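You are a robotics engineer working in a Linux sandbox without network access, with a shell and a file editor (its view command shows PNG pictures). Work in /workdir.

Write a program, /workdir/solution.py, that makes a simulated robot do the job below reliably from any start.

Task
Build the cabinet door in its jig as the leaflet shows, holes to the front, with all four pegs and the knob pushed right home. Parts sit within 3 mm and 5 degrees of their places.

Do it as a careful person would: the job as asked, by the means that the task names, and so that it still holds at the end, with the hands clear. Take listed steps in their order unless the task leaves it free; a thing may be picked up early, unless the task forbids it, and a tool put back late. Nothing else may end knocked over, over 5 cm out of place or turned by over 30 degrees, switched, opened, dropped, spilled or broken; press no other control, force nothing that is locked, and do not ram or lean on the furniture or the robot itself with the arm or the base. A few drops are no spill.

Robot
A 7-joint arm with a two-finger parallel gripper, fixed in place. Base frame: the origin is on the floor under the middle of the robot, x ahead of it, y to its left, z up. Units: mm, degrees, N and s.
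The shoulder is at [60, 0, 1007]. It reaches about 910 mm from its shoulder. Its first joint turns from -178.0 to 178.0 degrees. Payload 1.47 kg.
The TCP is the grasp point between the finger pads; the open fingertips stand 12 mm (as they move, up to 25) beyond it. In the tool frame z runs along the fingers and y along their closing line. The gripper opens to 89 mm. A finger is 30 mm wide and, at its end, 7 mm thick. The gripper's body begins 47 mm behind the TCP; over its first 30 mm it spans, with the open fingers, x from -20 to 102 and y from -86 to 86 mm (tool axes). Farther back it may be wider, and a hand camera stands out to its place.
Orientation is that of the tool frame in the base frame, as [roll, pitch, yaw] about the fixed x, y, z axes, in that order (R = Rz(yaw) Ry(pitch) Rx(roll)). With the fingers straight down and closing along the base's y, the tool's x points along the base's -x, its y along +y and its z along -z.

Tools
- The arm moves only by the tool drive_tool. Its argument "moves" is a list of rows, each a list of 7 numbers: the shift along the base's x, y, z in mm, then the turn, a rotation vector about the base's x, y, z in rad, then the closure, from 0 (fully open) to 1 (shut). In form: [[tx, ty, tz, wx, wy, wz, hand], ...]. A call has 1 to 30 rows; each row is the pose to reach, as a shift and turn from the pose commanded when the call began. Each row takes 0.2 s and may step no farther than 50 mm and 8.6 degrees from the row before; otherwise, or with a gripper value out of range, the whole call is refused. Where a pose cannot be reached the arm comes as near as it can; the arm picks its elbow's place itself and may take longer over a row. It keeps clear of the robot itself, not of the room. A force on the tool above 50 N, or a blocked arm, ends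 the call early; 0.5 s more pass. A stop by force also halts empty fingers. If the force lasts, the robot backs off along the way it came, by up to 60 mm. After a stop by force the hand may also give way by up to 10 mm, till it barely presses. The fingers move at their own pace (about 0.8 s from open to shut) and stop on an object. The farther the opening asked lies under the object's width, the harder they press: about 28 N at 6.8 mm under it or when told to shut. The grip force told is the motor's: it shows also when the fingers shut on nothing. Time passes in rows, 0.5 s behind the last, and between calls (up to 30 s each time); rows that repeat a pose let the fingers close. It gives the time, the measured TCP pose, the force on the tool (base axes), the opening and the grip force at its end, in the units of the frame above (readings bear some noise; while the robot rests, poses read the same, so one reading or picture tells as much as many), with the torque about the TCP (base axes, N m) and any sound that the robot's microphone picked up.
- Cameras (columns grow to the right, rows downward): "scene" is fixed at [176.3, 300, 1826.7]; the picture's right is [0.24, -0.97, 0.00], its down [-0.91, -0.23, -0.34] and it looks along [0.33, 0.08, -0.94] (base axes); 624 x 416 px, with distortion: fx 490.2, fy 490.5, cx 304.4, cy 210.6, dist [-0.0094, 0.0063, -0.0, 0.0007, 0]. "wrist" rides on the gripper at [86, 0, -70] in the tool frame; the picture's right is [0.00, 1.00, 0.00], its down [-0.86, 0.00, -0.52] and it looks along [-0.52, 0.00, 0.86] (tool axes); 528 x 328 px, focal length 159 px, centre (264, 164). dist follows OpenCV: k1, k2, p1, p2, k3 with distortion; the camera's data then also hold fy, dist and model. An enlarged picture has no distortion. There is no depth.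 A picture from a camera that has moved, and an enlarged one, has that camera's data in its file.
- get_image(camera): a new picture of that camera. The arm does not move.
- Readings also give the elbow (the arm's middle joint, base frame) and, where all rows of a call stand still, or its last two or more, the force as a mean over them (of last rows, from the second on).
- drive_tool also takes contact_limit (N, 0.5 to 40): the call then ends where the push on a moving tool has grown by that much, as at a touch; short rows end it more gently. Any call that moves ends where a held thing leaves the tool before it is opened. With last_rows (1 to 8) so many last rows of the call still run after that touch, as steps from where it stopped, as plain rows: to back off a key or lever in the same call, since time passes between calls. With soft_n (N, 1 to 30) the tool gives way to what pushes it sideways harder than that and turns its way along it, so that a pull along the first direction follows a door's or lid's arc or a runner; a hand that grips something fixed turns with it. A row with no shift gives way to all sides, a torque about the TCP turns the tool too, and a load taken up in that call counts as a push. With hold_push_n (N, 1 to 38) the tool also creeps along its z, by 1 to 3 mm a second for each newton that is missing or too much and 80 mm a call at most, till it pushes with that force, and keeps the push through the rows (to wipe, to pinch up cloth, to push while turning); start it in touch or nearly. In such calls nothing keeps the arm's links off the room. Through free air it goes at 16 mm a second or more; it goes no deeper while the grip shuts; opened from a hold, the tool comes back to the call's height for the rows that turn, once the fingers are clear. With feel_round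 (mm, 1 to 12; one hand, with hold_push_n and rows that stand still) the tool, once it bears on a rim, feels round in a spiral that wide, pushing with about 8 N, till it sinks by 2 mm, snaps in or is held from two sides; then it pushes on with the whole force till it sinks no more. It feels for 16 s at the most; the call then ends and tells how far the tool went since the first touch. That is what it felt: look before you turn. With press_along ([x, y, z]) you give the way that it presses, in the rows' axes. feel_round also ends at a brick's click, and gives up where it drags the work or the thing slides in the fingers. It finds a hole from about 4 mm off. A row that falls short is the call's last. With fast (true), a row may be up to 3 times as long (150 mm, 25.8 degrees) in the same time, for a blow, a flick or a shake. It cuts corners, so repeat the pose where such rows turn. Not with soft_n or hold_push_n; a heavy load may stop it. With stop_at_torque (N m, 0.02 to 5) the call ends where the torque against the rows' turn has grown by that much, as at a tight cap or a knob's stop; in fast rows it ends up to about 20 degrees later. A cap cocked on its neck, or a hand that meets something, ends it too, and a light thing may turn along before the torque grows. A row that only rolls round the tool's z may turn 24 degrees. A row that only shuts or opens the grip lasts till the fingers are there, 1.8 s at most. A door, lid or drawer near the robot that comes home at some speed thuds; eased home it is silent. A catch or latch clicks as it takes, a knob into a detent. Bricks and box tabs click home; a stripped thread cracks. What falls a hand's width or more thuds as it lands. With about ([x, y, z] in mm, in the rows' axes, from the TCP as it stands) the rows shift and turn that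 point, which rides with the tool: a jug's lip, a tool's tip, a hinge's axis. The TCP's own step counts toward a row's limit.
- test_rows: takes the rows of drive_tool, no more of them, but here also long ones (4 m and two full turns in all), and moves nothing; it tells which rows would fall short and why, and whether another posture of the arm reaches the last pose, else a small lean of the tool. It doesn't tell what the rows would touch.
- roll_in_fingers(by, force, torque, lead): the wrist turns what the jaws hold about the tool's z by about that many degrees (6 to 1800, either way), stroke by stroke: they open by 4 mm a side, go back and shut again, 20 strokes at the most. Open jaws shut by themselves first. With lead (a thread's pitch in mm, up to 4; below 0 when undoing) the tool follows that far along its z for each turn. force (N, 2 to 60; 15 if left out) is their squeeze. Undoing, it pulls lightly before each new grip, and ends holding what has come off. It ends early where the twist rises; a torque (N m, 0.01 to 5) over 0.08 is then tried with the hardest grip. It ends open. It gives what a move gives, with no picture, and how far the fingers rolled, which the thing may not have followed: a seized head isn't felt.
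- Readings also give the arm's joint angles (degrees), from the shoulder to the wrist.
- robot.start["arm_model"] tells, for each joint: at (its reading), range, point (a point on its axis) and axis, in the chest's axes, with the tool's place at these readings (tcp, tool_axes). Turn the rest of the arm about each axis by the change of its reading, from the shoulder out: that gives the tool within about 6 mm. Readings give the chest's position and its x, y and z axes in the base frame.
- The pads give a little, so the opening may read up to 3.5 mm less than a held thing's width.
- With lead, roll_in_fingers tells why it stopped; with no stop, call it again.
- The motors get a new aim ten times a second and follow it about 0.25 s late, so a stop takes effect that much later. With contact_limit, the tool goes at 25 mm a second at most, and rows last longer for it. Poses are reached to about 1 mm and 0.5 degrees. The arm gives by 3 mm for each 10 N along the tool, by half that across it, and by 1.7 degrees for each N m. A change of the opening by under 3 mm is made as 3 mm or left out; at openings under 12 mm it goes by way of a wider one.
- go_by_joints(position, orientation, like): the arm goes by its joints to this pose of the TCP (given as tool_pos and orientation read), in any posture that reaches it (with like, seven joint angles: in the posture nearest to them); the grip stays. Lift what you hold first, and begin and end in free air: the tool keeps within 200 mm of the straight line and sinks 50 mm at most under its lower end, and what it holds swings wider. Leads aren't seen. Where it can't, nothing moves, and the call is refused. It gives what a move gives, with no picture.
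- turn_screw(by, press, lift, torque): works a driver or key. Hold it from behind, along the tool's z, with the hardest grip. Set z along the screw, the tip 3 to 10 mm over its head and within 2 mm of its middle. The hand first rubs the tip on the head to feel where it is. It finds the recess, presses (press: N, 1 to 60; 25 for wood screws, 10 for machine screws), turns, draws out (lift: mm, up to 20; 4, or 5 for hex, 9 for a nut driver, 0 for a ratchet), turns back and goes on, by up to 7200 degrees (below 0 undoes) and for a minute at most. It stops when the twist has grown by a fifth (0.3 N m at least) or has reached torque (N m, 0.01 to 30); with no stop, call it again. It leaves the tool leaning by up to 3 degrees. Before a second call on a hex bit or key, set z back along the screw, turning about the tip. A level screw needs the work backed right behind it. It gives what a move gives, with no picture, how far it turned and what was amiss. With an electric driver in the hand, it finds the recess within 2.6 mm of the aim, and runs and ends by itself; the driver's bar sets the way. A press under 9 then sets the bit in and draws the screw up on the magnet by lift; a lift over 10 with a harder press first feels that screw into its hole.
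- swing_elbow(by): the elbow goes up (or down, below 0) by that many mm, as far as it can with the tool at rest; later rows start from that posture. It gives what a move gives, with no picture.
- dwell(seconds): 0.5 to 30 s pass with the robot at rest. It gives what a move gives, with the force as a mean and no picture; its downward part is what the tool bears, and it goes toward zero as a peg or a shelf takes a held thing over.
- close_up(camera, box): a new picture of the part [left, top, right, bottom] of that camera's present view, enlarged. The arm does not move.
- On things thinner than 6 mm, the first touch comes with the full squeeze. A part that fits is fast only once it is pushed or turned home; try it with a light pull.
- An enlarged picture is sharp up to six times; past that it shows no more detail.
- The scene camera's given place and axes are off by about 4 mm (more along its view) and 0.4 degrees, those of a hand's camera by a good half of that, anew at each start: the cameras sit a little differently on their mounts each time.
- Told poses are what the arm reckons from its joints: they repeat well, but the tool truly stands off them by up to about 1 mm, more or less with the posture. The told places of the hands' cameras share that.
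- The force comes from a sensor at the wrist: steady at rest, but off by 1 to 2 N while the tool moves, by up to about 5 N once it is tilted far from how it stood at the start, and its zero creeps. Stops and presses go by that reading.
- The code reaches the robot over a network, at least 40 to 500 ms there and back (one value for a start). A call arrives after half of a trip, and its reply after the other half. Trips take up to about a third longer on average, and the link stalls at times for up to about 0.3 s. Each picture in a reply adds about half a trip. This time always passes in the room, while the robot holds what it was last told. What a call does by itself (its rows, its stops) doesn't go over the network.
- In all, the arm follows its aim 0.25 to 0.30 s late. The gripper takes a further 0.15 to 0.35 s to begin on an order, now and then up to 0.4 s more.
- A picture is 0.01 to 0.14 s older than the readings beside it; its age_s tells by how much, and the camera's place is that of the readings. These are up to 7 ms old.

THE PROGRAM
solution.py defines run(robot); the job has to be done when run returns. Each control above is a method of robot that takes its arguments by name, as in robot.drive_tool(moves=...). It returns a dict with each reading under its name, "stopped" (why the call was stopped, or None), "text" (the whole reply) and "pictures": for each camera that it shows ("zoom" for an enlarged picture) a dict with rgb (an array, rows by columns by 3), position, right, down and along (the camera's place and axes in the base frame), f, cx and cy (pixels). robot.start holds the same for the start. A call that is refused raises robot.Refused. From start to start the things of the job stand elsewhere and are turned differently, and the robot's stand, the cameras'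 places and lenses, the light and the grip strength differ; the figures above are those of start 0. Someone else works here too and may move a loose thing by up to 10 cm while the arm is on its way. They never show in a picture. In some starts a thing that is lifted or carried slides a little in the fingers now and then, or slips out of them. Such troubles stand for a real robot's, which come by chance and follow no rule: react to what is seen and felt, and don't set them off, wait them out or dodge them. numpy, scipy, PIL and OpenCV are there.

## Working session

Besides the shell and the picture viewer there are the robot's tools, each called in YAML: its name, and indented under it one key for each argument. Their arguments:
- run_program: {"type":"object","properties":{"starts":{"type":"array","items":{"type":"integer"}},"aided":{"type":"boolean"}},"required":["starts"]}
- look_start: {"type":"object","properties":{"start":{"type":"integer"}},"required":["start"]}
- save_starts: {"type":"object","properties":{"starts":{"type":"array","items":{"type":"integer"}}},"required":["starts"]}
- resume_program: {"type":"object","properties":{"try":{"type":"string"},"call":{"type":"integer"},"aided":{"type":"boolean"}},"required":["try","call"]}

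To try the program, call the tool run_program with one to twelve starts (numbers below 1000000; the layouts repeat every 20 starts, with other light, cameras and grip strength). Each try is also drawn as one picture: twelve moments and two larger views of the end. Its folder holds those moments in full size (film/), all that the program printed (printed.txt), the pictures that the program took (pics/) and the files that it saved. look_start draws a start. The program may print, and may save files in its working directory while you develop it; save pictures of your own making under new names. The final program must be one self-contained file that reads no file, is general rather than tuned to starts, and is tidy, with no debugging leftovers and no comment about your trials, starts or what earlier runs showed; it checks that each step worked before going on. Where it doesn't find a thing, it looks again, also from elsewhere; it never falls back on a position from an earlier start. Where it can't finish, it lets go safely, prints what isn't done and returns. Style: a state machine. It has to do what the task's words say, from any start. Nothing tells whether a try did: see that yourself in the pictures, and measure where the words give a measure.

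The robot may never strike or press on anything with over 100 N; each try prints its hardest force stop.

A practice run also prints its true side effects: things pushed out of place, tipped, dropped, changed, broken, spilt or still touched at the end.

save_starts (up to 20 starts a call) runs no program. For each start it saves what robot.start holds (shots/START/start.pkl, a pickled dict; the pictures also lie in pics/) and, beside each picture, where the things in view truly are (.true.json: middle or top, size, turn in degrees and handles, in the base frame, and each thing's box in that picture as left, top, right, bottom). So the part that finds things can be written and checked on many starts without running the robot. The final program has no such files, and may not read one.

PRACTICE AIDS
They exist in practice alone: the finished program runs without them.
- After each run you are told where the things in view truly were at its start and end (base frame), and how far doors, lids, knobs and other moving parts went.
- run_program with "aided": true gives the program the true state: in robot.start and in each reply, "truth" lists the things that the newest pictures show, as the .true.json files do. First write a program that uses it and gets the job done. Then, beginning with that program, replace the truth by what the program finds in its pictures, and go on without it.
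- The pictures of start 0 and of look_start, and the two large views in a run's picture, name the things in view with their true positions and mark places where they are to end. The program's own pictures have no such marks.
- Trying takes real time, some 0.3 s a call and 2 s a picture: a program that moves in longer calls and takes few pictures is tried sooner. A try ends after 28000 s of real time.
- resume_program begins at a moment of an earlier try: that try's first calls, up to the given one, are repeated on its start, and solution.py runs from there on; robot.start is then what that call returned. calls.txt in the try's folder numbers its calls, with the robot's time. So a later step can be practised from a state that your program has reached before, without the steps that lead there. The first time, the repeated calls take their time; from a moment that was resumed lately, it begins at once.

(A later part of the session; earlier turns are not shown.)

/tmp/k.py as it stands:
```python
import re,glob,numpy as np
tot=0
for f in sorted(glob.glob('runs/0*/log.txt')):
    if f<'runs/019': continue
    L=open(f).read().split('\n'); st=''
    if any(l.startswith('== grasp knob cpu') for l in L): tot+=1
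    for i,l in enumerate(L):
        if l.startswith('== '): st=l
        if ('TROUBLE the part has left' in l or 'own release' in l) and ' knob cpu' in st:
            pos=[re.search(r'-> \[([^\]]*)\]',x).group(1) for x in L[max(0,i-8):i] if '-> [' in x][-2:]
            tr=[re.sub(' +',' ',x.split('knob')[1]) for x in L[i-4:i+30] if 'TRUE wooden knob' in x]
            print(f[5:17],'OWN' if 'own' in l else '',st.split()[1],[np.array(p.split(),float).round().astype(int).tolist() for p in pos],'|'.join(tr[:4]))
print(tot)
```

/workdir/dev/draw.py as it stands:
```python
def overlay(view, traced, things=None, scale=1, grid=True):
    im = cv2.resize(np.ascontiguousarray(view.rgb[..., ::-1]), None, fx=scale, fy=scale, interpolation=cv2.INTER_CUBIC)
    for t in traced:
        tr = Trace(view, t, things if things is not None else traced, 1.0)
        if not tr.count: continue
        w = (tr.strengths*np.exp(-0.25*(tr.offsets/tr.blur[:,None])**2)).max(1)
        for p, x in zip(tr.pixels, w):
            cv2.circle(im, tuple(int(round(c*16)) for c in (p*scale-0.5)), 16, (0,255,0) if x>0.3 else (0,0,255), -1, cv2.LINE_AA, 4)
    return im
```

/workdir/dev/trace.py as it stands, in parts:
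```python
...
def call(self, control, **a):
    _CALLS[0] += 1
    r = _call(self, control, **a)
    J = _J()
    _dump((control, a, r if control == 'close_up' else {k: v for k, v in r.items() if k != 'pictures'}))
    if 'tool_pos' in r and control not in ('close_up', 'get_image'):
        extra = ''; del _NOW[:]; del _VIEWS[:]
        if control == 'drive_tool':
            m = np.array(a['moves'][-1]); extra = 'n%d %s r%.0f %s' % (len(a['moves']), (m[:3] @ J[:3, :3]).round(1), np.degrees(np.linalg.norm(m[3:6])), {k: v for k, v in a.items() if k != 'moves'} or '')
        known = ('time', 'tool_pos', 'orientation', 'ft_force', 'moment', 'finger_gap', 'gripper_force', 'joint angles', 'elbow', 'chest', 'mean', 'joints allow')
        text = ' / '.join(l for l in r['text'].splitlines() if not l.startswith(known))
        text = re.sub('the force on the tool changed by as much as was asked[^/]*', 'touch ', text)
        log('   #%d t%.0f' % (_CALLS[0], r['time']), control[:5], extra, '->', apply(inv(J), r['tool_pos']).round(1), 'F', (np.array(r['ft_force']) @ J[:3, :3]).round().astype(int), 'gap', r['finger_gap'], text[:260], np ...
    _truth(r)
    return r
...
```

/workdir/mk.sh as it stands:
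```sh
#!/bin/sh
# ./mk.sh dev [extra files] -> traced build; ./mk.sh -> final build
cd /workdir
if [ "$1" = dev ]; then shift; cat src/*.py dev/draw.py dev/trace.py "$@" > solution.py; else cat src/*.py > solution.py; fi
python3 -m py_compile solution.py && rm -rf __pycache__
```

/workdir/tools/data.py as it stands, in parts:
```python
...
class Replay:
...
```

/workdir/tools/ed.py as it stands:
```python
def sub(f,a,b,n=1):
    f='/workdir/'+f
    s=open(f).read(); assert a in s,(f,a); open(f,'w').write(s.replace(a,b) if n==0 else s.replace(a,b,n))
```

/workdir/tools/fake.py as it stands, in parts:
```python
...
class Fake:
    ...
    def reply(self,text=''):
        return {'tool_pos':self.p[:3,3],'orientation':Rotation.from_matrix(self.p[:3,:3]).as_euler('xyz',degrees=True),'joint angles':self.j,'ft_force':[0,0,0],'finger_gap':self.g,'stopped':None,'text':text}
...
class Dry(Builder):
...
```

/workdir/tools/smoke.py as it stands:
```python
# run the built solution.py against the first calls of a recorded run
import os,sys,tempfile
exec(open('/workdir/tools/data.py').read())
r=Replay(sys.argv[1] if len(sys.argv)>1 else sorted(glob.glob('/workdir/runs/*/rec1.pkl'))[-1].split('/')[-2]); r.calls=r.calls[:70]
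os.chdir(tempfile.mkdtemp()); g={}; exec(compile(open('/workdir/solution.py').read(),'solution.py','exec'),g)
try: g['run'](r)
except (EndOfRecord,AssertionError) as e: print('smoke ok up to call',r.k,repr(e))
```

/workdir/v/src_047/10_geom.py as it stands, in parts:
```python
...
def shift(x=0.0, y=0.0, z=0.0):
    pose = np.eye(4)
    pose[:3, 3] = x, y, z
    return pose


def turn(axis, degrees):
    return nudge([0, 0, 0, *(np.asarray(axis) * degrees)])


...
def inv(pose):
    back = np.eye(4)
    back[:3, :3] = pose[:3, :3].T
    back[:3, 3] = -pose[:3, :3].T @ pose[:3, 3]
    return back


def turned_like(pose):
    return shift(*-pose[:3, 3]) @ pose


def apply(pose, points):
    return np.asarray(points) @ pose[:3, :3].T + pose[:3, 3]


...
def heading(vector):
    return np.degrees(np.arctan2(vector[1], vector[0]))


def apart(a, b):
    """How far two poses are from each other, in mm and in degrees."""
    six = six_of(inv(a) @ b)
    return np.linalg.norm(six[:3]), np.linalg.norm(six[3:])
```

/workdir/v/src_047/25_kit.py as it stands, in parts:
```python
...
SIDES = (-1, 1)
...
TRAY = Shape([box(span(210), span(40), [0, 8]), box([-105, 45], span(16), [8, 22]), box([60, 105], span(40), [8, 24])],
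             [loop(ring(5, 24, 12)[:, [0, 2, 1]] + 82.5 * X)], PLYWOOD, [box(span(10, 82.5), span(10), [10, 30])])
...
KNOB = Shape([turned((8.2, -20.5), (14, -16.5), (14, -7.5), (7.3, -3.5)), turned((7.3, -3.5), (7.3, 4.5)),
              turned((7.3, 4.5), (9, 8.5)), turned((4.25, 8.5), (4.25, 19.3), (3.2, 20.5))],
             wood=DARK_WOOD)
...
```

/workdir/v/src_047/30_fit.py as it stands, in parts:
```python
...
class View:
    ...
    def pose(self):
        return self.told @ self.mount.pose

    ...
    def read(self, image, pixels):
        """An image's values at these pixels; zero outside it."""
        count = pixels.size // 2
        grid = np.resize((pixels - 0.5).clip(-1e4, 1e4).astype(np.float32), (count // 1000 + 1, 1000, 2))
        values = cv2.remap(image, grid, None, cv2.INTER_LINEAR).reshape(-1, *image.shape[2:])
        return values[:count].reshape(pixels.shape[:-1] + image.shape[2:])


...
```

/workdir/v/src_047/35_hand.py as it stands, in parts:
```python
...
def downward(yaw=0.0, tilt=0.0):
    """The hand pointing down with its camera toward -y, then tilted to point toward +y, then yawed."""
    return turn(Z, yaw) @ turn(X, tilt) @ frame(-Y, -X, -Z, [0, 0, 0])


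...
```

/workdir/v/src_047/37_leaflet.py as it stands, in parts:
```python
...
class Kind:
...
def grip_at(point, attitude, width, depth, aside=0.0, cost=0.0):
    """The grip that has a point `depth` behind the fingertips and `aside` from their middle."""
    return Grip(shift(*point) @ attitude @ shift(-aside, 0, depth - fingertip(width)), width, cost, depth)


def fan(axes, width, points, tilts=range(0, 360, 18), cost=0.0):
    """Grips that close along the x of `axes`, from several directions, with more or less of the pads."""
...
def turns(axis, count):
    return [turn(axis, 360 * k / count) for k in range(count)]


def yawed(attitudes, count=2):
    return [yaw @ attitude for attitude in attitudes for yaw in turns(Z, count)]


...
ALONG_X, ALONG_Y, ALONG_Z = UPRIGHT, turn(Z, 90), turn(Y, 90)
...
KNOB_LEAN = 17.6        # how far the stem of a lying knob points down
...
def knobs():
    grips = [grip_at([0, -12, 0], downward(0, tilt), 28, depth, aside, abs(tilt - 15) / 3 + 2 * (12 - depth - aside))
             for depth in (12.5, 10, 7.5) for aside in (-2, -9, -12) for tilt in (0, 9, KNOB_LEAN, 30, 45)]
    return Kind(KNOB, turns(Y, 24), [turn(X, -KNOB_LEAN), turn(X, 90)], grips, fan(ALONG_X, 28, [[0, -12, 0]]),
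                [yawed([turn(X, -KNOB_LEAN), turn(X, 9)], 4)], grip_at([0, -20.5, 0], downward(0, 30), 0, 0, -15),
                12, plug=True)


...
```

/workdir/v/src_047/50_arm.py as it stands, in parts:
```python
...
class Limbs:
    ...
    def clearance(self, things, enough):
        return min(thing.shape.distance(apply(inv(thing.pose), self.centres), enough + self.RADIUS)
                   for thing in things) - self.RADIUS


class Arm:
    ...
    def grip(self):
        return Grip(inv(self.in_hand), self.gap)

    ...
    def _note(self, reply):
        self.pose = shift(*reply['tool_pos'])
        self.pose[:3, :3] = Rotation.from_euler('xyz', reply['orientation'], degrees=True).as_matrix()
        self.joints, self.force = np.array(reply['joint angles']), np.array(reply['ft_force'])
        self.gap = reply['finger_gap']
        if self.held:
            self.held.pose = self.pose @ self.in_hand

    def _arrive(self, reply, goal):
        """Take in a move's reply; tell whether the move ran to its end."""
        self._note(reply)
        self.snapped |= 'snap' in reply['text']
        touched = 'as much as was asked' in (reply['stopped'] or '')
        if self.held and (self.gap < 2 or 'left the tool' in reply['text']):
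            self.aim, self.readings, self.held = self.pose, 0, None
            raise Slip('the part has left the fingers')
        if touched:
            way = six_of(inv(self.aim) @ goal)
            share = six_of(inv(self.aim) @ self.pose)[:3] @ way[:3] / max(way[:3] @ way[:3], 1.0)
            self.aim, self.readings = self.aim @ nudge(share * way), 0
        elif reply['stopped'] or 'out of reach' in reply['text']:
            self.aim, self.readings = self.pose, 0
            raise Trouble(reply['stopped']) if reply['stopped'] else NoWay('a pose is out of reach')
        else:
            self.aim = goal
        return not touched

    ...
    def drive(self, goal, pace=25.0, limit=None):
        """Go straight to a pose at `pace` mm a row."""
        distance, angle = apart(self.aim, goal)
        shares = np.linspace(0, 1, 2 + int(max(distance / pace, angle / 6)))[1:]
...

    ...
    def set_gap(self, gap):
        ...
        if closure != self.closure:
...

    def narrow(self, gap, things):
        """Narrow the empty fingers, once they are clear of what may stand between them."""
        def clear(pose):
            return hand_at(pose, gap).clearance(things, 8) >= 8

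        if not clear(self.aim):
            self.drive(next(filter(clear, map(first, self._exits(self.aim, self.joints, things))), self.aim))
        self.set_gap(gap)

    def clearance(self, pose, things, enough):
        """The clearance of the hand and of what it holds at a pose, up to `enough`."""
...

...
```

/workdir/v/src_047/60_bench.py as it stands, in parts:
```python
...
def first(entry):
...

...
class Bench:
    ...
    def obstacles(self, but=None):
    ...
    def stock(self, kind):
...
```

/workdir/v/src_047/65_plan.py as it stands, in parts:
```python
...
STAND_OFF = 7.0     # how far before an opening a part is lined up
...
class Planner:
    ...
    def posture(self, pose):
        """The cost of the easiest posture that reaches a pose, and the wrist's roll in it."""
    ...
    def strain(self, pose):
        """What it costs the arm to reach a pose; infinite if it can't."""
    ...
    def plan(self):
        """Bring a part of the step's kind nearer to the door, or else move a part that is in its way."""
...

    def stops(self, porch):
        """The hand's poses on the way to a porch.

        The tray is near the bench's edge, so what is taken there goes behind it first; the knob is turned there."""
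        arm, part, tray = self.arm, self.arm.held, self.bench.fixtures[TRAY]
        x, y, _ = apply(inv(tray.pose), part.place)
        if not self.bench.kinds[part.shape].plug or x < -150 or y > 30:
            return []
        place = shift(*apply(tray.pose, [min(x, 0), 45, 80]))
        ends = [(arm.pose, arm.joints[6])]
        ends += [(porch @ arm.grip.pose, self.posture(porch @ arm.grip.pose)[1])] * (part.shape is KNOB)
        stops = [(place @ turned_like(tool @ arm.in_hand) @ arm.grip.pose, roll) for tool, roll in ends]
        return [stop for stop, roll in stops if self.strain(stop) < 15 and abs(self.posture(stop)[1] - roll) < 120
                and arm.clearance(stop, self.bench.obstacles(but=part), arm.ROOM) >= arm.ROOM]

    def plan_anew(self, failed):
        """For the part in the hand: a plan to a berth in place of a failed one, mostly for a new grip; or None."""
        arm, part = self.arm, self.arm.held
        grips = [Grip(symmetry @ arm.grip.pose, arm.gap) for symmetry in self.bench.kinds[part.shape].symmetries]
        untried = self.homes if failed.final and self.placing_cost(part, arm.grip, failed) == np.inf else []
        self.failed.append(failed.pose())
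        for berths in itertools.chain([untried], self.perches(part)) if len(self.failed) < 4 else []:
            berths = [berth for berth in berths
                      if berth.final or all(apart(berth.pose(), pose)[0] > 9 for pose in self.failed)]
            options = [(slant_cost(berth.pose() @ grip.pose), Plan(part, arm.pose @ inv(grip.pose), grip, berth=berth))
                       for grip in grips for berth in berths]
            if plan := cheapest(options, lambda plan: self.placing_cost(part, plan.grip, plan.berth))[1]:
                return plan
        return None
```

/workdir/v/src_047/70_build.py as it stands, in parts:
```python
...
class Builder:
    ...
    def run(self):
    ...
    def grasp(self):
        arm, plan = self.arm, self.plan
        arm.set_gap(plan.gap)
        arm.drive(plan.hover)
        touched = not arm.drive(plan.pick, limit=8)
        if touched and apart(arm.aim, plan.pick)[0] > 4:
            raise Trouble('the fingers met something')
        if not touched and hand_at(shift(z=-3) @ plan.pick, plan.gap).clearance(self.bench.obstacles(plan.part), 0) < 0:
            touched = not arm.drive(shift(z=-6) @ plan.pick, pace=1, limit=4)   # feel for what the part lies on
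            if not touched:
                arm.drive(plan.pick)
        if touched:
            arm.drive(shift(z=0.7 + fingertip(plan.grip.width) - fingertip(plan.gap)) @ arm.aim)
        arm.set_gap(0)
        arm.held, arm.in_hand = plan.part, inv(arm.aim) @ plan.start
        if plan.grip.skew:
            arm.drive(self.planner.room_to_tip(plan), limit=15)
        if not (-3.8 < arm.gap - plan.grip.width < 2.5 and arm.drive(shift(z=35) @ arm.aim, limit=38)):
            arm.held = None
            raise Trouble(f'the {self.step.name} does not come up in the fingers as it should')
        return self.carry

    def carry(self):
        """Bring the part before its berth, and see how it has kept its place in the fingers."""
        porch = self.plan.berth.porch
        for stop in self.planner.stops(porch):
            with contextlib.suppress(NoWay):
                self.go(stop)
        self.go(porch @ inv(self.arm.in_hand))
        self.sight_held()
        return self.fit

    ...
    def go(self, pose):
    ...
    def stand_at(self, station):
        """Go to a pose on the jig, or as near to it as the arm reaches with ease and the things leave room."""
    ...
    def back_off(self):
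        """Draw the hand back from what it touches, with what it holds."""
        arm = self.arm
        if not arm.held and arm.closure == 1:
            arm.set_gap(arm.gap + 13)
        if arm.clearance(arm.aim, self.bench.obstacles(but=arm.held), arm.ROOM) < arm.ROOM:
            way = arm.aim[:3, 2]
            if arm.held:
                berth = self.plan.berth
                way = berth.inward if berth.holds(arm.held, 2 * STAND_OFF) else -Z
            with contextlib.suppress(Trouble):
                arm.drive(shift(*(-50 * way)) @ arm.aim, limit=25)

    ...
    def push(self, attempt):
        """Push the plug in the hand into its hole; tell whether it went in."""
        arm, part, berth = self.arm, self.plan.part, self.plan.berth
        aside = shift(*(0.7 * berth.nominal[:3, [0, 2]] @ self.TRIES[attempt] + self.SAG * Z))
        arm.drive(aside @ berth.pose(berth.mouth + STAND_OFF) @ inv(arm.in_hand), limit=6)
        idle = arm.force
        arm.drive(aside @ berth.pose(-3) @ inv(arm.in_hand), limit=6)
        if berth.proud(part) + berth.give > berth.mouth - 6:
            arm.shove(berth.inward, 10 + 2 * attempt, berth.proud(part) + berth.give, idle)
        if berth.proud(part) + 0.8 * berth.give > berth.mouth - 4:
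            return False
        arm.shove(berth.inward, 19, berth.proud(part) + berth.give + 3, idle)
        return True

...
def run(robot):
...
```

```bash
cd /workdir && cat > /tmp/e.py <<'E'
exec(open('tools/ed.py').read())
sub('src/50_arm.py',"        self.gap = reply['finger_gap']\n","        self.gap, self.squeeze = reply['finger_gap'], reply['gripper_force']\n")
sub('src/50_arm.py',"(self.gap < 2 or 'left the tool'","(self.gap < 2 or self.squeeze < 1 or 'left the tool'")
sub('src/50_arm.py',"""    def narrow(self, gap, things):
""",'''    def pinch(self, width):
        """Hold a round thing lightly: fingers that are told to shut would fling it away if it left them."""
        wide = self.gap
        for under in (0.4, 0.8, 1.2, 1.8, width):
            self.set_gap(width - under)
            if self.squeeze > 6:
                break
            self.set_gap(wide)

    def narrow(self, gap, things):
''')
sub('src/70_build.py',"""        arm.set_gap(0)
        arm.held, arm.in_hand""","""        if plan.part.shape is KNOB:
            arm.pinch(plan.grip.width)
        else:
            arm.set_gap(0)
        arm.held, arm.in_hand""")
sub('src/70_build.py',"if not arm.held and arm.closure == 1:","if not arm.held and arm.squeeze > 3:")
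sub('src/70_build.py',"""        arm.drive(aside @ berth.pose(berth.mouth + STAND_OFF) @ inv(arm.in_hand), limit=6)
        idle""","""        arm.drive(aside @ berth.pose(berth.mouth + STAND_OFF) @ inv(arm.in_hand), limit=6)
        arm.set_gap(0)
        idle""")
sub('dev/trace.py',"'gap', r['finger_gap'],","'gap', r['finger_gap'], 'sq%.0f' % r['gripper_force'],")
E
python3 /tmp/e.py; awk 'length>120' src/*.py; cat > /tmp/g.py <<'E'
exec(open('/workdir/tools/data.py').read())
r=Replay('047_start382')
import collections
o=collections.defaultdict(list)
for c,a,rep in r.calls:
    if c=='drive_tool': o[(round(88.8*(1-a['moves'][-1][6])),round(rep['finger_gap']/3)*3)].append(rep['gripper_force'])
for k,v in sorted(o.items()): print(k,len(v),min(v),max(v),end=' | ')
E
python3 /tmp/g.py;  ./mk.sh dev && OMP_NUM_THREADS=1 timeout 500 python3 tools/smoke.py 028_start148 2>&1 | tail -3
```

```text
(0, 0) 1 22.1 22.1 | (0, 6) 23 26.6 27.8 | (0, 9) 84 27.4 28.7 | (0, 18) 40 27.3 28.5 | (0, 27) 28 27.4 28.4 | (13, 12) 3 0.0 0.1 | (22, 21) 19 0.0 0.1 | (24, 24) 50 0.0 0.2 | (35, 33) 9 0.0 0.2 | (35, 36) 27 0.0 0.2 | (44, 42) 4 0.0 0.1 | (44, 45) 10 0.0 0.2 | (89, 90) 15 0.0 0.1 | smoke ok up to call 70 EndOfRecord()
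```

run_program:
  starts: [394,382,270,304,313,141,157,117,100]
  aided: true

```text
start 394: the program ran to its end; ended at 803 s after 485 calls; force stops 0; side effects: none; picture: runs/048_start394/film.png
truly, at the start (base frame, mm): hinge stile middle [522.0, 332.0, 762.0], turned -40.0 degrees; knob stile middle [491.0, 266.0, 762.0], turned -42.0 degrees; end rail middle [318.0, 453.0, 829.0], turned -45.0 degrees; middle rail middle [375.0, 509.0, 829.0], turned -45.0 degrees; end rail middle [431.0, 566.0, 829.0], turned 135.0 degrees; door panel middle [742.0, 163.0, 808.0], turned -45.0 degrees; door panel middle [792.0, 212.0, 808.0], turned -45.0 degrees; square peg middle [633.0, 138.0, 766.0], turned -45.0 degrees; square peg middle [649.0, 116.0, 766.0], turned -45.0 degrees; square peg middle [689.0, 81.0, 766.0], turned -45.0 degrees; square peg middle [708.0, 61.0, 766.0], turned -45.0 degrees; wooden knob middle [788.0, -9.0, 751.0], turned 180.0 degrees
truly, at the end (base frame, mm): hinge stile middle [590.0, 378.0, 802.0], turned -45.0 degrees; knob stile middle [590.0, 378.0, 957.0], turned -45.0 degrees; end rail middle [500.0, 468.0, 880.0], turned -45.0 degrees; middle rail middle [590.0, 378.0, 880.0], turned -45.0 degrees; end rail middle [681.0, 288.0, 880.0], turned 135.0 degrees; door panel middle [545.0, 423.0, 879.0], turned -45.0 degrees; door panel middle [635.0, 333.0, 879.0], turned -45.0 degrees; square peg middle [673.0, 280.0, 810.0], turned -45.0 degrees; square peg middle [492.0, 461.0, 810.0], turned -45.0 degrees; square peg middle [493.0, 461.0, 950.0], turned -44.0 degrees; square peg middle [673.0, 280.0, 950.0], turned -45.0 degrees; wooden knob middle [627.0, 316.0, 961.0], turned 135.0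 degrees
carry: the part has left the fingers
The door is built.

start 382: the program ran to its end; ended at 951 s after 489 calls; force stops 0; side effects: none; picture: runs/048_start382/film.png
truly, at the start (base frame, mm): hinge stile middle [379.0, 268.0, 762.0], turned -47.0 degrees; knob stile middle [296.0, 252.0, 762.0], turned -46.0 degrees; end rail middle [141.0, 417.0, 829.0], turned -45.0 degrees; middle rail middle [198.0, 474.0, 829.0], turned -45.0 degrees; end rail middle [254.0, 530.0, 829.0], turned 135.0 degrees; door panel middle [566.0, 127.0, 808.0], turned -45.0 degrees; door panel middle [615.0, 177.0, 808.0], turned -45.0 degrees; square peg middle [462.0, 100.0, 766.0], turned -52.0 degrees; square peg middle [489.0, 69.0, 766.0], turned -40.0 degrees; square peg middle [517.0, 37.0, 766.0], turned -40.0 degrees; square peg middle [541.0, 23.0, 766.0], turned -47.0 degrees; wooden knob middle [614.0, -63.0, 760.0], turned -64.0 degrees
truly, at the end (base frame, mm): hinge stile middle [413.0, 343.0, 802.0], turned -45.0 degrees; knob stile middle [414.0, 343.0, 957.0], turned -45.0 degrees; end rail middle [323.0, 433.0, 880.0], turned -45.0 degrees; middle rail middle [413.0, 343.0, 880.0], turned -45.0 degrees; end rail middle [503.0, 253.0, 880.0], turned 135.0 degrees; door panel middle [368.0, 388.0, 879.0], turned -45.0 degrees; door panel middle [458.0, 298.0, 879.0], turned -45.0 degrees; square peg middle [497.0, 245.0, 950.0], turned -45.0 degrees; square peg middle [316.0, 425.0, 950.0], turned -45.0 degrees; square peg middle [496.0, 245.0, 810.0], turned -45.0 degrees; square peg middle [316.0, 425.0, 810.0], turned 135.0 degrees; wooden knob middle [450.0, 281.0, 961.0], turned -45.0 degrees
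carry: the part has left the fingers
The door is built.

start 270: the program ran to its end; ended at 722 s after 474 calls; force stops 0; side effects: none; picture: runs/048_start270/film.png
truly, at the start (base frame, mm): hinge stile middle [519.0, 43.0, 762.0], turned -90.0 degrees; knob stile middle [422.0, 65.0, 762.0], turned -92.0 degrees; end rail middle [445.0, 295.0, 829.0], turned -90.0 degrees; middle rail middle [525.0, 295.0, 829.0], turned -90.0 degrees; end rail middle [605.0, 295.0, 829.0], turned 90.0 degrees; door panel middle [540.0, -210.0, 808.0], turned -90.0 degrees; door panel middle [610.0, -210.0, 808.0], turned -90.0 degrees; square peg middle [444.0, -139.0, 766.0], turned -90.0 degrees; square peg middle [447.0, -175.0, 766.0], turned -94.0 degrees; square peg middle [444.0, -211.0, 766.0], turned -99.0 degrees; square peg middle [441.0, -281.0, 766.0], turned -91.0 degrees; wooden knob middle [439.0, -394.0, 751.0], turned 8.0 degrees
truly, at the end (base frame, mm): hinge stile middle [585.0, 49.0, 802.0], turned -90.0 degrees; knob stile middle [585.0, 49.0, 957.0], turned -90.0 degrees; end rail middle [585.0, 177.0, 880.0], turned -90.0 degrees; middle rail middle [585.0, 49.0, 880.0], turned -90.0 degrees; end rail middle [585.0, -79.0, 880.0], turned 90.0 degrees; door panel middle [585.0, 112.0, 879.0], turned -90.0 degrees; door panel middle [584.0, -15.0, 879.0], turned -90.0 degrees; square peg middle [574.0, -78.0, 810.0], turned -90.0 degrees; square peg middle [574.0, 177.0, 810.0], turned 90.0 degrees; square peg middle [574.0, -79.0, 950.0], turned -180.0 degrees; square peg middle [574.0, 176.0, 950.0], turned -90.0 degrees; wooden knob middle [567.0, -21.0, 961.0], turned -90.0 degrees
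carry: the part has left the fingers
The door is built.

start 304: the program ran to its end; ended at 875 s after 534 calls; force stops 0; side effects: shk knob on the floor; picture: runs/048_start304/film.png
truly, at the start (base frame, mm): hinge stile middle [505.0, 274.0, 762.0], turned -40.0 degrees; knob stile middle [440.0, 229.0, 762.0], turned -44.0 degrees; end rail middle [283.0, 417.0, 829.0], turned -45.0 degrees; middle rail middle [339.0, 474.0, 829.0], turned -45.0 degrees; end rail middle [396.0, 530.0, 829.0], turned 135.0 degrees; door panel middle [707.0, 127.0, 808.0], turned -45.0 degrees; door panel middle [757.0, 177.0, 808.0], turned -45.0 degrees; square peg middle [604.0, 103.0, 766.0], turned -47.0 degrees; square peg middle [634.0, 72.0, 766.0], turned -46.0 degrees; square peg middle [659.0, 43.0, 766.0], turned -48.0 degrees; square peg middle [681.0, 12.0, 766.0], turned -44.0 degrees; wooden knob middle [720.0, -20.0, 772.0], turned -45.0 degrees
truly, at the end (base frame, mm): hinge stile middle [555.0, 343.0, 802.0], turned -45.0 degrees; knob stile middle [555.0, 343.0, 957.0], turned -45.0 degrees; end rail middle [465.0, 433.0, 880.0], turned -45.0 degrees; middle rail middle [555.0, 343.0, 880.0], turned -45.0 degrees; end rail middle [645.0, 253.0, 880.0], turned 135.0 degrees; door panel middle [509.0, 388.0, 879.0], turned -45.0 degrees; door panel middle [600.0, 297.0, 879.0], turned -45.0 degrees; square peg middle [638.0, 245.0, 950.0], turned -45.0 degrees; square peg middle [458.0, 425.0, 950.0], turned -45.0 degrees; square peg middle [638.0, 245.0, 810.0], turned -45.0 degrees; square peg middle [457.0, 425.0, 810.0], turned -45.0 degrees; wooden knob middle [348.0, 287.0, 11.0], turned 139.0 degrees
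carry: the part has left the fingers
carry: the part has left the fingers
Not done: knob

start 313: the program ran to its end; ended at 709 s after 463 calls; force stops 0; side effects: none; picture: runs/048_start313/film.png
truly, at the start (base frame, mm): hinge stile middle [343.0, 344.0, 762.0], turned -43.0 degrees; knob stile middle [278.0, 289.0, 762.0], turned -50.0 degrees; end rail middle [141.0, 488.0, 829.0], turned -45.0 degrees; middle rail middle [198.0, 545.0, 829.0], turned -45.0 degrees; end rail middle [254.0, 601.0, 829.0], turned 135.0 degrees; door panel middle [566.0, 198.0, 808.0], turned -45.0 degrees; door panel middle [615.0, 248.0, 808.0], turned -45.0 degrees; square peg middle [451.0, 176.0, 766.0], turned -50.0 degrees; square peg middle [484.0, 145.0, 766.0], turned -45.0 degrees; square peg middle [507.0, 122.0, 766.0], turned -53.0 degrees; square peg middle [532.0, 103.0, 766.0], turned -47.0 degrees; wooden knob middle [612.0, -2.0, 751.0], turned -12.0 degrees
truly, at the end (base frame, mm): hinge stile middle [413.0, 414.0, 802.0], turned -45.0 degrees; knob stile middle [413.0, 414.0, 957.0], turned -45.0 degrees; end rail middle [323.0, 504.0, 880.0], turned -45.0 degrees; middle rail middle [413.0, 414.0, 880.0], turned -45.0 degrees; end rail middle [504.0, 323.0, 880.0], turned 135.0 degrees; door panel middle [368.0, 459.0, 879.0], turned -45.0 degrees; door panel middle [458.0, 369.0, 879.0], turned -45.0 degrees; square peg middle [315.0, 497.0, 810.0], turned -45.0 degrees; square peg middle [496.0, 316.0, 810.0], turned -45.0 degrees; square peg middle [315.0, 497.0, 950.0], turned -44.0 degrees; square peg middle [496.0, 316.0, 950.0], turned -45.0 degrees; wooden knob middle [450.0, 352.0, 961.0], turned 135.0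 degrees
The door is built.

start 141: the program ran to its end; ended at 1145 s after 602 calls; force stops 0; side effects: none; picture: runs/048_start141/film.png
truly, at the start (base frame, mm): hinge stile middle [439.0, 243.0, 762.0], turned -46.0 degrees; knob stile middle [407.0, 179.0, 762.0], turned -46.0 degrees; end rail middle [247.0, 382.0, 829.0], turned -45.0 degrees; middle rail middle [304.0, 438.0, 829.0], turned -45.0 degrees; end rail middle [361.0, 495.0, 829.0], turned 135.0 degrees; door panel middle [672.0, 92.0, 808.0], turned -45.0 degrees; door panel middle [721.0, 141.0, 808.0], turned -45.0 degrees; square peg middle [561.0, 69.0, 766.0], turned -40.0 degrees; square peg middle [590.0, 39.0, 766.0], turned -45.0 degrees; square peg middle [619.0, 11.0, 766.0], turned -45.0 degrees; square peg middle [647.0, -18.0, 766.0], turned -45.0 degrees; wooden knob middle [738.0, -82.0, 760.0], turned -42.0 degrees
truly, at the end (base frame, mm): hinge stile middle [519.0, 307.0, 802.0], turned -45.0 degrees; knob stile middle [519.0, 308.0, 957.0], turned -45.0 degrees; end rail middle [429.0, 397.0, 880.0], turned -45.0 degrees; middle rail middle [519.0, 308.0, 880.0], turned -45.0 degrees; end rail middle [609.0, 217.0, 880.0], turned 135.0 degrees; door panel middle [475.0, 352.0, 879.0], turned -45.0 degrees; door panel middle [564.0, 262.0, 879.0], turned -45.0 degrees; square peg middle [602.0, 210.0, 810.0], turned -45.0 degrees; square peg middle [422.0, 390.0, 810.0], turned 135.0 degrees; square peg middle [602.0, 210.0, 950.0], turned -45.0 degrees; square peg middle [422.0, 390.0, 950.0], turned -45.0 degrees; wooden knob middle [556.0, 246.0, 961.0], turned 135.0 degrees
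fit: the part has left the fingers
carry: the part has left the fingers
grasp: the part has left the fingers
carry: the part has left the fingers
The door is built.

start 157: the program ran to its end; ended at 1020 s after 518 calls; force stops 0; side effects: none; picture: runs/048_start157/film.png
truly, at the start (base frame, mm): hinge stile middle [412.0, 447.0, 762.0], turned -50.0 degrees; knob stile middle [387.0, 373.0, 762.0], turned -52.0 degrees; end rail middle [212.0, 559.0, 829.0], turned -45.0 degrees; middle rail middle [269.0, 615.0, 829.0], turned -45.0 degrees; end rail middle [325.0, 672.0, 829.0], turned 135.0 degrees; door panel middle [636.0, 269.0, 808.0], turned -45.0 degrees; door panel middle [686.0, 318.0, 808.0], turned -45.0 degrees; square peg middle [530.0, 240.0, 766.0], turned -54.0 degrees; square peg middle [555.0, 216.0, 766.0], turned -45.0 degrees; square peg middle [583.0, 187.0, 766.0], turned -45.0 degrees; square peg middle [610.0, 160.0, 766.0], turned -60.0 degrees; wooden knob middle [660.0, 82.0, 751.0], turned -2.0 degrees
truly, at the end (base frame, mm): hinge stile middle [484.0, 484.0, 802.0], turned -45.0 degrees; knob stile middle [483.0, 485.0, 957.0], turned -45.0 degrees; end rail middle [394.0, 575.0, 880.0], turned -45.0 degrees; middle rail middle [484.0, 485.0, 880.0], turned -45.0 degrees; end rail middle [574.0, 395.0, 880.0], turned 135.0 degrees; door panel middle [438.0, 530.0, 879.0], turned 135.0 degrees; door panel middle [529.0, 439.0, 879.0], turned -45.0 degrees; square peg middle [567.0, 386.0, 810.0], turned -45.0 degrees; square peg middle [386.0, 567.0, 810.0], turned 135.0 degrees; square peg middle [386.0, 568.0, 950.0], turned -45.0 degrees; square peg middle [566.0, 387.0, 950.0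], turned -45.0 degrees; wooden knob middle [520.0, 423.0, 961.0], turned -45.0 degrees
fit: the part has left the fingers
The door is built.

start 117: the program ran to its end; ended at 869 s after 526 calls; force stops 0; side effects: none; picture: runs/048_start117/film.png
truly, at the start (base frame, mm): hinge stile middle [412.0, 447.0, 762.0], turned -50.0 degrees; knob stile middle [387.0, 373.0, 762.0], turned -52.0 degrees; end rail middle [212.0, 559.0, 829.0], turned -45.0 degrees; middle rail middle [269.0, 615.0, 829.0], turned -45.0 degrees; end rail middle [325.0, 672.0, 829.0], turned 135.0 degrees; door panel middle [636.0, 269.0, 808.0], turned -45.0 degrees; door panel middle [686.0, 318.0, 808.0], turned -45.0 degrees; square peg middle [530.0, 240.0, 766.0], turned -54.0 degrees; square peg middle [555.0, 216.0, 766.0], turned -45.0 degrees; square peg middle [583.0, 187.0, 766.0], turned -45.0 degrees; square peg middle [610.0, 160.0, 766.0], turned -60.0 degrees; wooden knob middle [660.0, 82.0, 751.0], turned -2.0 degrees
truly, at the end (base frame, mm): hinge stile middle [484.0, 484.0, 802.0], turned -45.0 degrees; knob stile middle [484.0, 485.0, 957.0], turned -45.0 degrees; end rail middle [393.0, 575.0, 880.0], turned -45.0 degrees; middle rail middle [483.0, 485.0, 880.0], turned -45.0 degrees; end rail middle [574.0, 394.0, 880.0], turned 135.0 degrees; door panel middle [438.0, 530.0, 879.0], turned 135.0 degrees; door panel middle [528.0, 440.0, 879.0], turned -45.0 degrees; square peg middle [567.0, 387.0, 810.0], turned -45.0 degrees; square peg middle [386.0, 567.0, 810.0], turned 135.0 degrees; square peg middle [567.0, 387.0, 950.0], turned -45.0 degrees; square peg middle [386.0, 567.0, 950.0], turned -45.0 degrees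; wooden knob middle [521.0, 422.0, 961.0], turned -45.0 degrees
carry: the part has left the fingers
The door is built.

start 100: the program ran to its end; ended at 1310 s after 614 calls; force stops 0; side effects: none; picture: runs/048_start100/film.png
truly, at the start (base frame, mm): hinge stile middle [404.0, 416.0, 762.0], turned -43.0 degrees; knob stile middle [344.0, 390.0, 762.0], turned -48.0 degrees; end rail middle [212.0, 559.0, 829.0], turned -45.0 degrees; middle rail middle [269.0, 615.0, 829.0], turned -45.0 degrees; end rail middle [325.0, 672.0, 829.0], turned 135.0 degrees; door panel middle [636.0, 269.0, 808.0], turned -45.0 degrees; door panel middle [686.0, 318.0, 808.0], turned -45.0 degrees; square peg middle [527.0, 244.0, 766.0], turned -45.0 degrees; square peg middle [550.0, 215.0, 766.0], turned -43.0 degrees; square peg middle [583.0, 187.0, 766.0], turned -45.0 degrees; square peg middle [607.0, 159.0, 766.0], turned -42.0 degrees; wooden knob middle [649.0, 122.0, 772.0], turned -45.0 degrees
truly, at the end (base frame, mm): hinge stile middle [483.0, 485.0, 802.0], turned -45.0 degrees; knob stile middle [483.0, 486.0, 957.0], turned -45.0 degrees; end rail middle [393.0, 575.0, 880.0], turned -45.0 degrees; middle rail middle [483.0, 485.0, 880.0], turned -45.0 degrees; end rail middle [574.0, 395.0, 880.0], turned 135.0 degrees; door panel middle [438.0, 530.0, 879.0], turned 135.0 degrees; door panel middle [528.0, 440.0, 879.0], turned -45.0 degrees; square peg middle [386.0, 567.0, 810.0], turned -45.0 degrees; square peg middle [566.0, 387.0, 810.0], turned -45.0 degrees; square peg middle [566.0, 388.0, 950.0], turned -134.0 degrees; square peg middle [385.0, 569.0, 950.0], turned 40.0 degrees; wooden knob middle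 [520.0, 423.0, 961.0], turned 135.0 degrees
look_around: the racks were not found
fit: the left panel has slid too far in the fingers
carry: the part has left the fingers
carry: the part has left the fingers
carry: the part has left the fingers
The door is built.
```

```bash
cd /workdir; cp /tmp/k.py tools/knobs.py; python3 tools/knobs.py | grep 048 | cut -c1-230; for s in 394 382 270 304 313 141 157 117 100; do awk '/^== grasp knob cpu/{f=1} /^== carry/{f=0} f && /sq/ && /n1 \[0. 0. 0.\]/' runs/048_start$s/log.txt | grep -o "gap [0-9.]* sq[0-9]*" | tr '\n' ' '; echo; done; grep -n "racks were not" -B14 runs/048_start100/log.txt | grep -v TRUE| sed 's/  */ /g' | cut -c1-150
```

```text
048_start141  carry [[100, -118, 105], [101, -117, 105]]  [ 99.2 -110.2 94. ] y175 t99| [ 89.2 -209.2 21. ] y155 t179| [ 88.5 -208.5 20. ] y155 t180| [ 88.5 -208.5 20. ] y154 t180
048_start304  carry [[291, -115, 89], [70, -107, 231]]  [290.4 -94.5 79. ] y180 t90| [ 31.2 -371.4 -187. ] y174 t72| [-107.1 -185.9 -729. ] y-176 t73
048_start382  carry [[106, -110, 87], [81, -105, 189]]  [ 91.4 -109.6 71. ] y106 t73| [ -4. -91.8 11. ] y57 t73| [ 25.6 -151.2 11. ] y139 t73| [ 25.6 -151.2 11. ] y140 t73
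gap 33.1 sq0 gap 28.1 sq0 gap 33.1 sq0 gap 28.1 sq2 gap 32.8 sq0 gap 28.1 sq2 gap 33.5 sq0 gap 28.1 sq17 gap 43.6 sq0 gap 27.7 sq0 gap 43.6 sq0 gap 27.7 sq2 gap 43.2 sq0 gap 27.7 sq0 gap 43.2 sq0 gap 27.4 sq25 
gap 44.0 sq0 gap 27.9 sq0 gap 44.0 sq0 gap 27.5 sq2 gap 43.6 sq0 gap 27.5 sq2 gap 44.4 sq0 gap 27.5 sq18 gap 44.0 sq0 gap 27.9 sq0 gap 44.0 sq0 gap 27.5 sq1 gap 44.4 sq0 gap 27.5 sq0 gap 44.4 sq0 gap 27.5 sq25 gap 27.9 sq0 gap 44.0 sq0 gap 27.5 sq1 gap 44.4 sq0 gap 27.9 sq2 gap 44.4 sq0 gap 27.9 sq17 
gap 44.0 sq0 gap 28.1 sq0 gap 44.0 sq0 gap 27.6 sq1 gap 44.4 sq0 gap 27.6 sq0 gap 44.4 sq0 gap 27.6 sq2 gap 44.0 sq0 gap 27.2 sq28 
gap 44.0 sq0 gap 28.0 sq0 gap 44.0 sq0 gap 27.5 sq1 gap 44.5 sq0 gap 27.5 sq2 gap 44.0 sq0 gap 27.5 sq27 
gap 43.9 sq0 gap 28.1 sq0 gap 43.9 sq0 gap 27.6 sq1 gap 43.7 sq0 gap 27.6 sq2 gap 44.4 sq0 gap 27.6 sq25 
gap 44.0 sq0 gap 28.0 sq0 gap 44.0 sq0 gap 27.5 sq2 gap 43.5 sq0 gap 27.5 sq2 gap 43.5 sq0 gap 27.5 sq18 gap 28.0 sq0 gap 44.0 sq0 gap 27.5 sq2 gap 44.5 sq0 gap 27.5 sq2 gap 44.5 sq0 gap 27.5 sq27 gap 43.2 sq0 gap 27.5 sq0 gap 43.2 sq0 gap 27.5 sq0 gap 43.2 sq0 gap 27.2 sq2 gap 43.2 sq0 gap 27.2 sq3 gap 43.2 sq0 gap 27.2 sq28 
gap 44.1 sq0 gap 27.9 sq0 gap 44.1 sq0 gap 27.5 sq1 gap 44.3 sq0 gap 27.5 sq2 gap 44.3 sq0 gap 27.5 sq21 gap 43.7 sq0 gap 27.5 sq0 gap 43.7 sq0 gap 27.5 sq0 gap 43.7 sq0 gap 27.5 sq2 gap 43.3 sq0 gap 27.5 sq17 
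gap 43.9 sq0 gap 28.1 sq0 gap 43.9 sq0 gap 27.6 sq1 gap 43.2 sq0 gap 27.6 sq2 gap 44.4 sq0 gap 27.6 sq18 gap 43.7 sq0 gap 27.6 sq0 gap 43.7 sq0 gap 27.6 sq0 gap 43.7 sq0 gap 27.6 sq2 gap 43.2 sq0 gap 27.6 sq18 
gap 44.0 sq0 gap 28.0 sq0 gap 44.0 sq0 gap 27.7 sq1 gap 44.5 sq0 gap 27.7 sq0 gap 44.5 sq0 gap 27.7 sq26 
47- #17 t30 drive n5 [-39.9 115.1 9.9] r25 -> [ -0.5 -5.3 319.3] F [0 0 0] gap 88.8 sq0 
48- #20 t37 drive n19 [-119.9 -224.9 -64.8] r131 -> [-119.6 -229.8 255.4] F [0 0 0] gap 88.8 sq0 
49- #23 t43 drive n19 [202. 42.5 -7.3] r131 -> [ 81.7 -187.5 248. ] F [0 0 0] gap 88.8 sq0 
50- #24 t48 drive n19 [217.9 -42.6 7.1] r131 -> [ 299.8 -229.8 254.3] F [0 0 0] gap 88.8 sq0 
51:!! TROUBLE the racks were not found
```

```bash
cd /workdir && cp v/src_047/50_arm.py v/src_047/70_build.py src/ && cat > /tmp/e.py <<'E'
exec(open('tools/ed.py').read())
s=open('src/65_plan.py').read()
a=s.index("    def stops(self, porch):"); b=s.index("    def plan_anew(")
new='''    def stops(self, berth):
        """The hand's poses on the way to a berth, such that a plug stays on the bench if it falls.

        It is taken away from the bench's edge first. The knob would tumble head first, so it is carried sidelong."""
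        arm, part, tray = self.arm, self.arm.held, self.bench.fixtures[TRAY]
        x, y, _ = apply(inv(tray.pose), part.place)
        inland, porch = shift(*apply(tray.pose, [min(x, 0), max(y, 45), 80])), berth.porch

        def roll(pose):
            return self.posture(pose @ arm.grip.pose)[1]

        stops = [(inland @ turned_like(part.pose), arm.joints[6])] * self.bench.kinds[part.shape].plug
        if part.shape is KNOB:
            sidelong = min([porch @ turn(Z, side * 90 * berth.final) for side in SIDES],
                           key=lambda pose: 2 * abs(roll(pose) - roll(porch)) + abs(roll(pose) - arm.joints[6]))
            stops += [(inland @ turned_like(sidelong), roll(sidelong)), (sidelong, roll(porch))]
        tools = [pose @ arm.grip.pose for pose, near in stops if abs(roll(pose) - near) < 135]
        return [tool for tool in tools if self.strain(tool) < 15
                and arm.clearance(tool, self.bench.obstacles(but=part), arm.ROOM) >= arm.ROOM]

'''
open('src/65_plan.py','w').write(s[:a]+new+s[b:])
sub('src/70_build.py',"""        porch = self.plan.berth.porch
        for stop in self.planner.stops(porch):
            with contextlib.suppress(NoWay):
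                self.go(stop)
        self.go(porch @ inv(self.arm.in_hand))
""","""        for stop in self.planner.stops(self.plan.berth):
            if np.greater(apart(self.arm.aim, stop), [45, 20]).any():
                with contextlib.suppress(NoWay):
                    self.go(stop)
        self.go(self.plan.berth.porch @ inv(self.arm.in_hand))
""")
sub('src/37_leaflet.py',"""    return Kind(KNOB, turns(Y, 24), [turn(X, -KNOB_LEAN), turn(X, 90)], grips, fan(ALONG_X, 28, [[0, -12, 0]]),
                [yawed([turn(X, -KNOB_LEAN), turn(X, 9)], 4)], grip_at([0, -20.5, 0], downward(0, 30), 0, 0, -15),
                12, plug=True)
""","""    perches = [[turn(Z, yaw) @ turn(X, lean) for lean in (-KNOB_LEAN, 9) for yaw in (90, -90, 180)]]
    return Kind(KNOB, turns(Y, 24), [turn(X, -KNOB_LEAN), turn(X, 90)], grips, fan(ALONG_X, 28, [[0, -12, 0]]),
                perches, grip_at([0, -20.5, 0], downward(0, 30), 0, 0, -15), 12, plug=True)
""")
E
python3 /tmp/e.py; awk 'length>120' src/*.py; cat > tools/kpath.py <<'E'
# kpath.py L..: dry run of the knob step; prints the knob's place and head direction after each call
import sys
A=sys.argv[1:]; sys.argv=sys.argv[:1]; __name__='x'
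exec(open('/workdir/tools/fake.py').read())
for s in map(int,A):
    b=Dry(s); bench=b.bench; J=bench.jig.pose; t=time.time()
    for st in b.steps[:11]:
        part=bench.stock(st.kind)[0]; bench.loose.remove(part); part.pose=J@st.seat; st.part=part; st.done=True
    b.stand_at(shift(60,-50,280)@downward(0,25)); path=[]; note=b.arm._note
    def n(reply):
        note(reply)
        if b.arm.held:
            p=inv(J)@b.arm.held.pose; h=-p[:3,1]
            e='%d,%d,%d:%s'%(*(p[:3,3]/10).round(),'up' if h[2]>.8 else 'dn' if h[2]<-.8 else '%.0f'%heading(h))
            if not (abs(p[0,3]-70)<3 and p[1,3]>-60) and e not in path[-1:]: path.append(e)
    b.arm._note=n; b.find_jig=b.choose; b.run()
    print(s,'%.0fs'%(time.time()-t),'|'.join(o[4:] for o in b.out),' '.join(path),flush=True)
E
export OMP_NUM_THREADS=1; python3 tools/kpath.py 0 1 2 3 4 5 6 7 8 9 > /tmp/o1 2>&1 & python3 tools/kpath.py 10 11 12 13 14 15 16 17 18 19 > /tmp/o2 2>&1; wait; cat /tmp/o1 /tmp/o2
```

```text
0 5s c8 g16 60/0^>30/90v s8,2 37,-14,7:up 37,-14,9:up 29,-9,8:up 29,-9,16:up 29,-9,8:0 7,-9,22:0 7,-9,22:-90
1 10s c40 g16 18/123v>63/90^ PERCH s0,5|c13 g16 18/90^>0/-90 s0,0 43,-12,6:dn 43,-12,8:dn 29,-9,8:dn 29,-9,10:dn 29,-9,8:90 10,-11,9:90 10,-11,4:90 10,-11,9:90 10,-11,4:90 10,-11,2:90 10,-11,5:90 10,-11,17:90 7,-9,22:0 7,-9,22:-90
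2 10s c15 g16 72/116^>9/0v PERCH s5,0|c4 g16 0/0>18/90v s0,0 43,-15,6:dn 43,-15,11:dn 29,-9,11:dn 29,-9,8:dn 29,-9,11:dn 29,-9,8:0 10,-11,21:0 10,-11,4:0 10,-11,9:0 10,-11,4:0 10,-11,2:0 10,-11,5:0 10,-11,17:0 7,-9,22:0 7,-9,22:-90
3 6s c8 g16 60/30^>30/90v s1,0 37,-14,7:up 37,-14,15:up 28,-11,11:0 29,-9,8:0 7,-9,25:0 7,-9,22:0 7,-9,22:-90
4 4s c8 g16 60/30^>30/90v s1,0 37,-14,7:up 37,-14,9:up 29,-10,8:up 7,-9,22:-0 7,-9,22:-90
5 2s c4 g16 0/94>18/90v s0,0 44,-16,5:95 44,-16,7:95 29,-10,8:95 29,-10,8:-0 7,-9,25:-0 7,-9,22:-0 7,-9,22:-90
6 2s c34 g10 14/-74>18/90v s0,0 40,-17,5:18 40,-17,7:18 29,-10,8:18 29,-10,8:0 7,-9,22:0 7,-9,22:-90
7 2s c4 g16 0/-16>18/90v s0,0 46,-13,5:-16 46,-13,7:-16 29,-9,8:-16 29,-9,8:-0 7,-9,25:-0 7,-9,22:-0 7,-9,22:-90
8 5s c13 g16 45/-59^>45/90v s0,1 37,-14,7:up 37,-14,9:up 29,-10,10:-0 29,-10,8:-0 29,-10,10:-0 7,-9,25:-0 7,-9,22:-0 7,-9,22:-90
9 2s c4 g16 0/92>18/90v s0,0 44,-16,5:93 44,-16,7:93 29,-10,8:93 29,-10,8:-0 7,-9,25:-0 7,-9,22:-0 7,-9,22:-90
10 2s c4 g16 0/7>18/90v s0,0 44,-15,5:8 44,-15,7:8 29,-9,8:8 7,-9,25:-0 7,-9,22:-0 7,-9,22:-90
11 2s c4 g16 0/13>18/90v s0,0 44,-14,5:14 44,-14,7:14 29,-9,8:14 29,-9,8:0 7,-9,22:0 7,-9,22:-90
12 2s c13 g16 18/-8^>0/-90 s0,0 46,-14,5:-8 46,-14,7:-8 29,-10,8:-8 7,-9,25:-0 7,-9,22:-0 7,-9,22:-90
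13 2s c4 g16 0/-57>18/90v s0,0 43,-15,5:-57 43,-15,7:-57 29,-10,8:-57 29,-10,8:0 7,-9,25:0 7,-9,22:0 7,-9,22:-90
14 9s c20 g5 29/-24>0/0 PERCH s5,0|c4 g16 0/180>18/90v s0,0 41,-13,5:71 41,-13,7:71 29,-9,8:-180 27,-12,13:-180 10,-11,9:-180 10,-11,4:-180 10,-11,9:-180 10,-11,4:-180 10,-11,2:-180 10,-11,1:-180 10,-11,5:-180 10,-11,17:-180 8,-11,21:87 7,-9,25:0 7,-9,22:0 7,-9,22:-90
15 5s c13 g16 45/-59^>45/90v s1,1 37,-14,7:up 37,-14,9:up 29,-10,11:0 29,-10,8:0 29,-10,11:0 7,-9,22:0 7,-9,22:-90
16 14s c40 g5 0/-40>0/0 PERCH s0,0|c10 g16 9/-180^>9/90v s0,6 42,-14,5:139 42,-14,7:139 29,-10,8:139 29,-10,8:-180 10,-11,16:-180 10,-11,4:-180 10,-11,9:-180 10,-11,4:-180 10,-11,2:-180 10,-11,1:-180 10,-11,5:-180 10,-11,17:-180 8,-11,20:89 7,-9,22:0 7,-9,22:-90
17 3s c30 g10 9/-103^>9/90v s0,9 41,-16,5:-103 41,-16,7:-103 29,-9,8:-103 26,-12,8:43 29,-9,8:-180 29,-9,10:-180 7,-10,25:-180 7,-9,22:-180 7,-9,22:-90
18 3s c10 g16 9/-136^>9/90v s0,11 45,-14,5:-136 45,-14,7:-136 29,-10,8:-136 29,-10,8:180 7,-10,25:180 7,-9,22:180 7,-9,22:-90
19 2s c4 g16 0/76>18/90v s0,0 44,-13,5:76 44,-13,7:76 29,-9,8:76 29,-9,8:0 7,-9,25:0 7,-9,22:0 7,-9,22:-90
```

```bash
cd /workdir; ./mk.sh dev && OMP_NUM_THREADS=1 timeout 500 python3 tools/smoke.py 028_start148 2>&1 | tail -3
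```

```text
smoke ok up to call 70 EndOfRecord()
```

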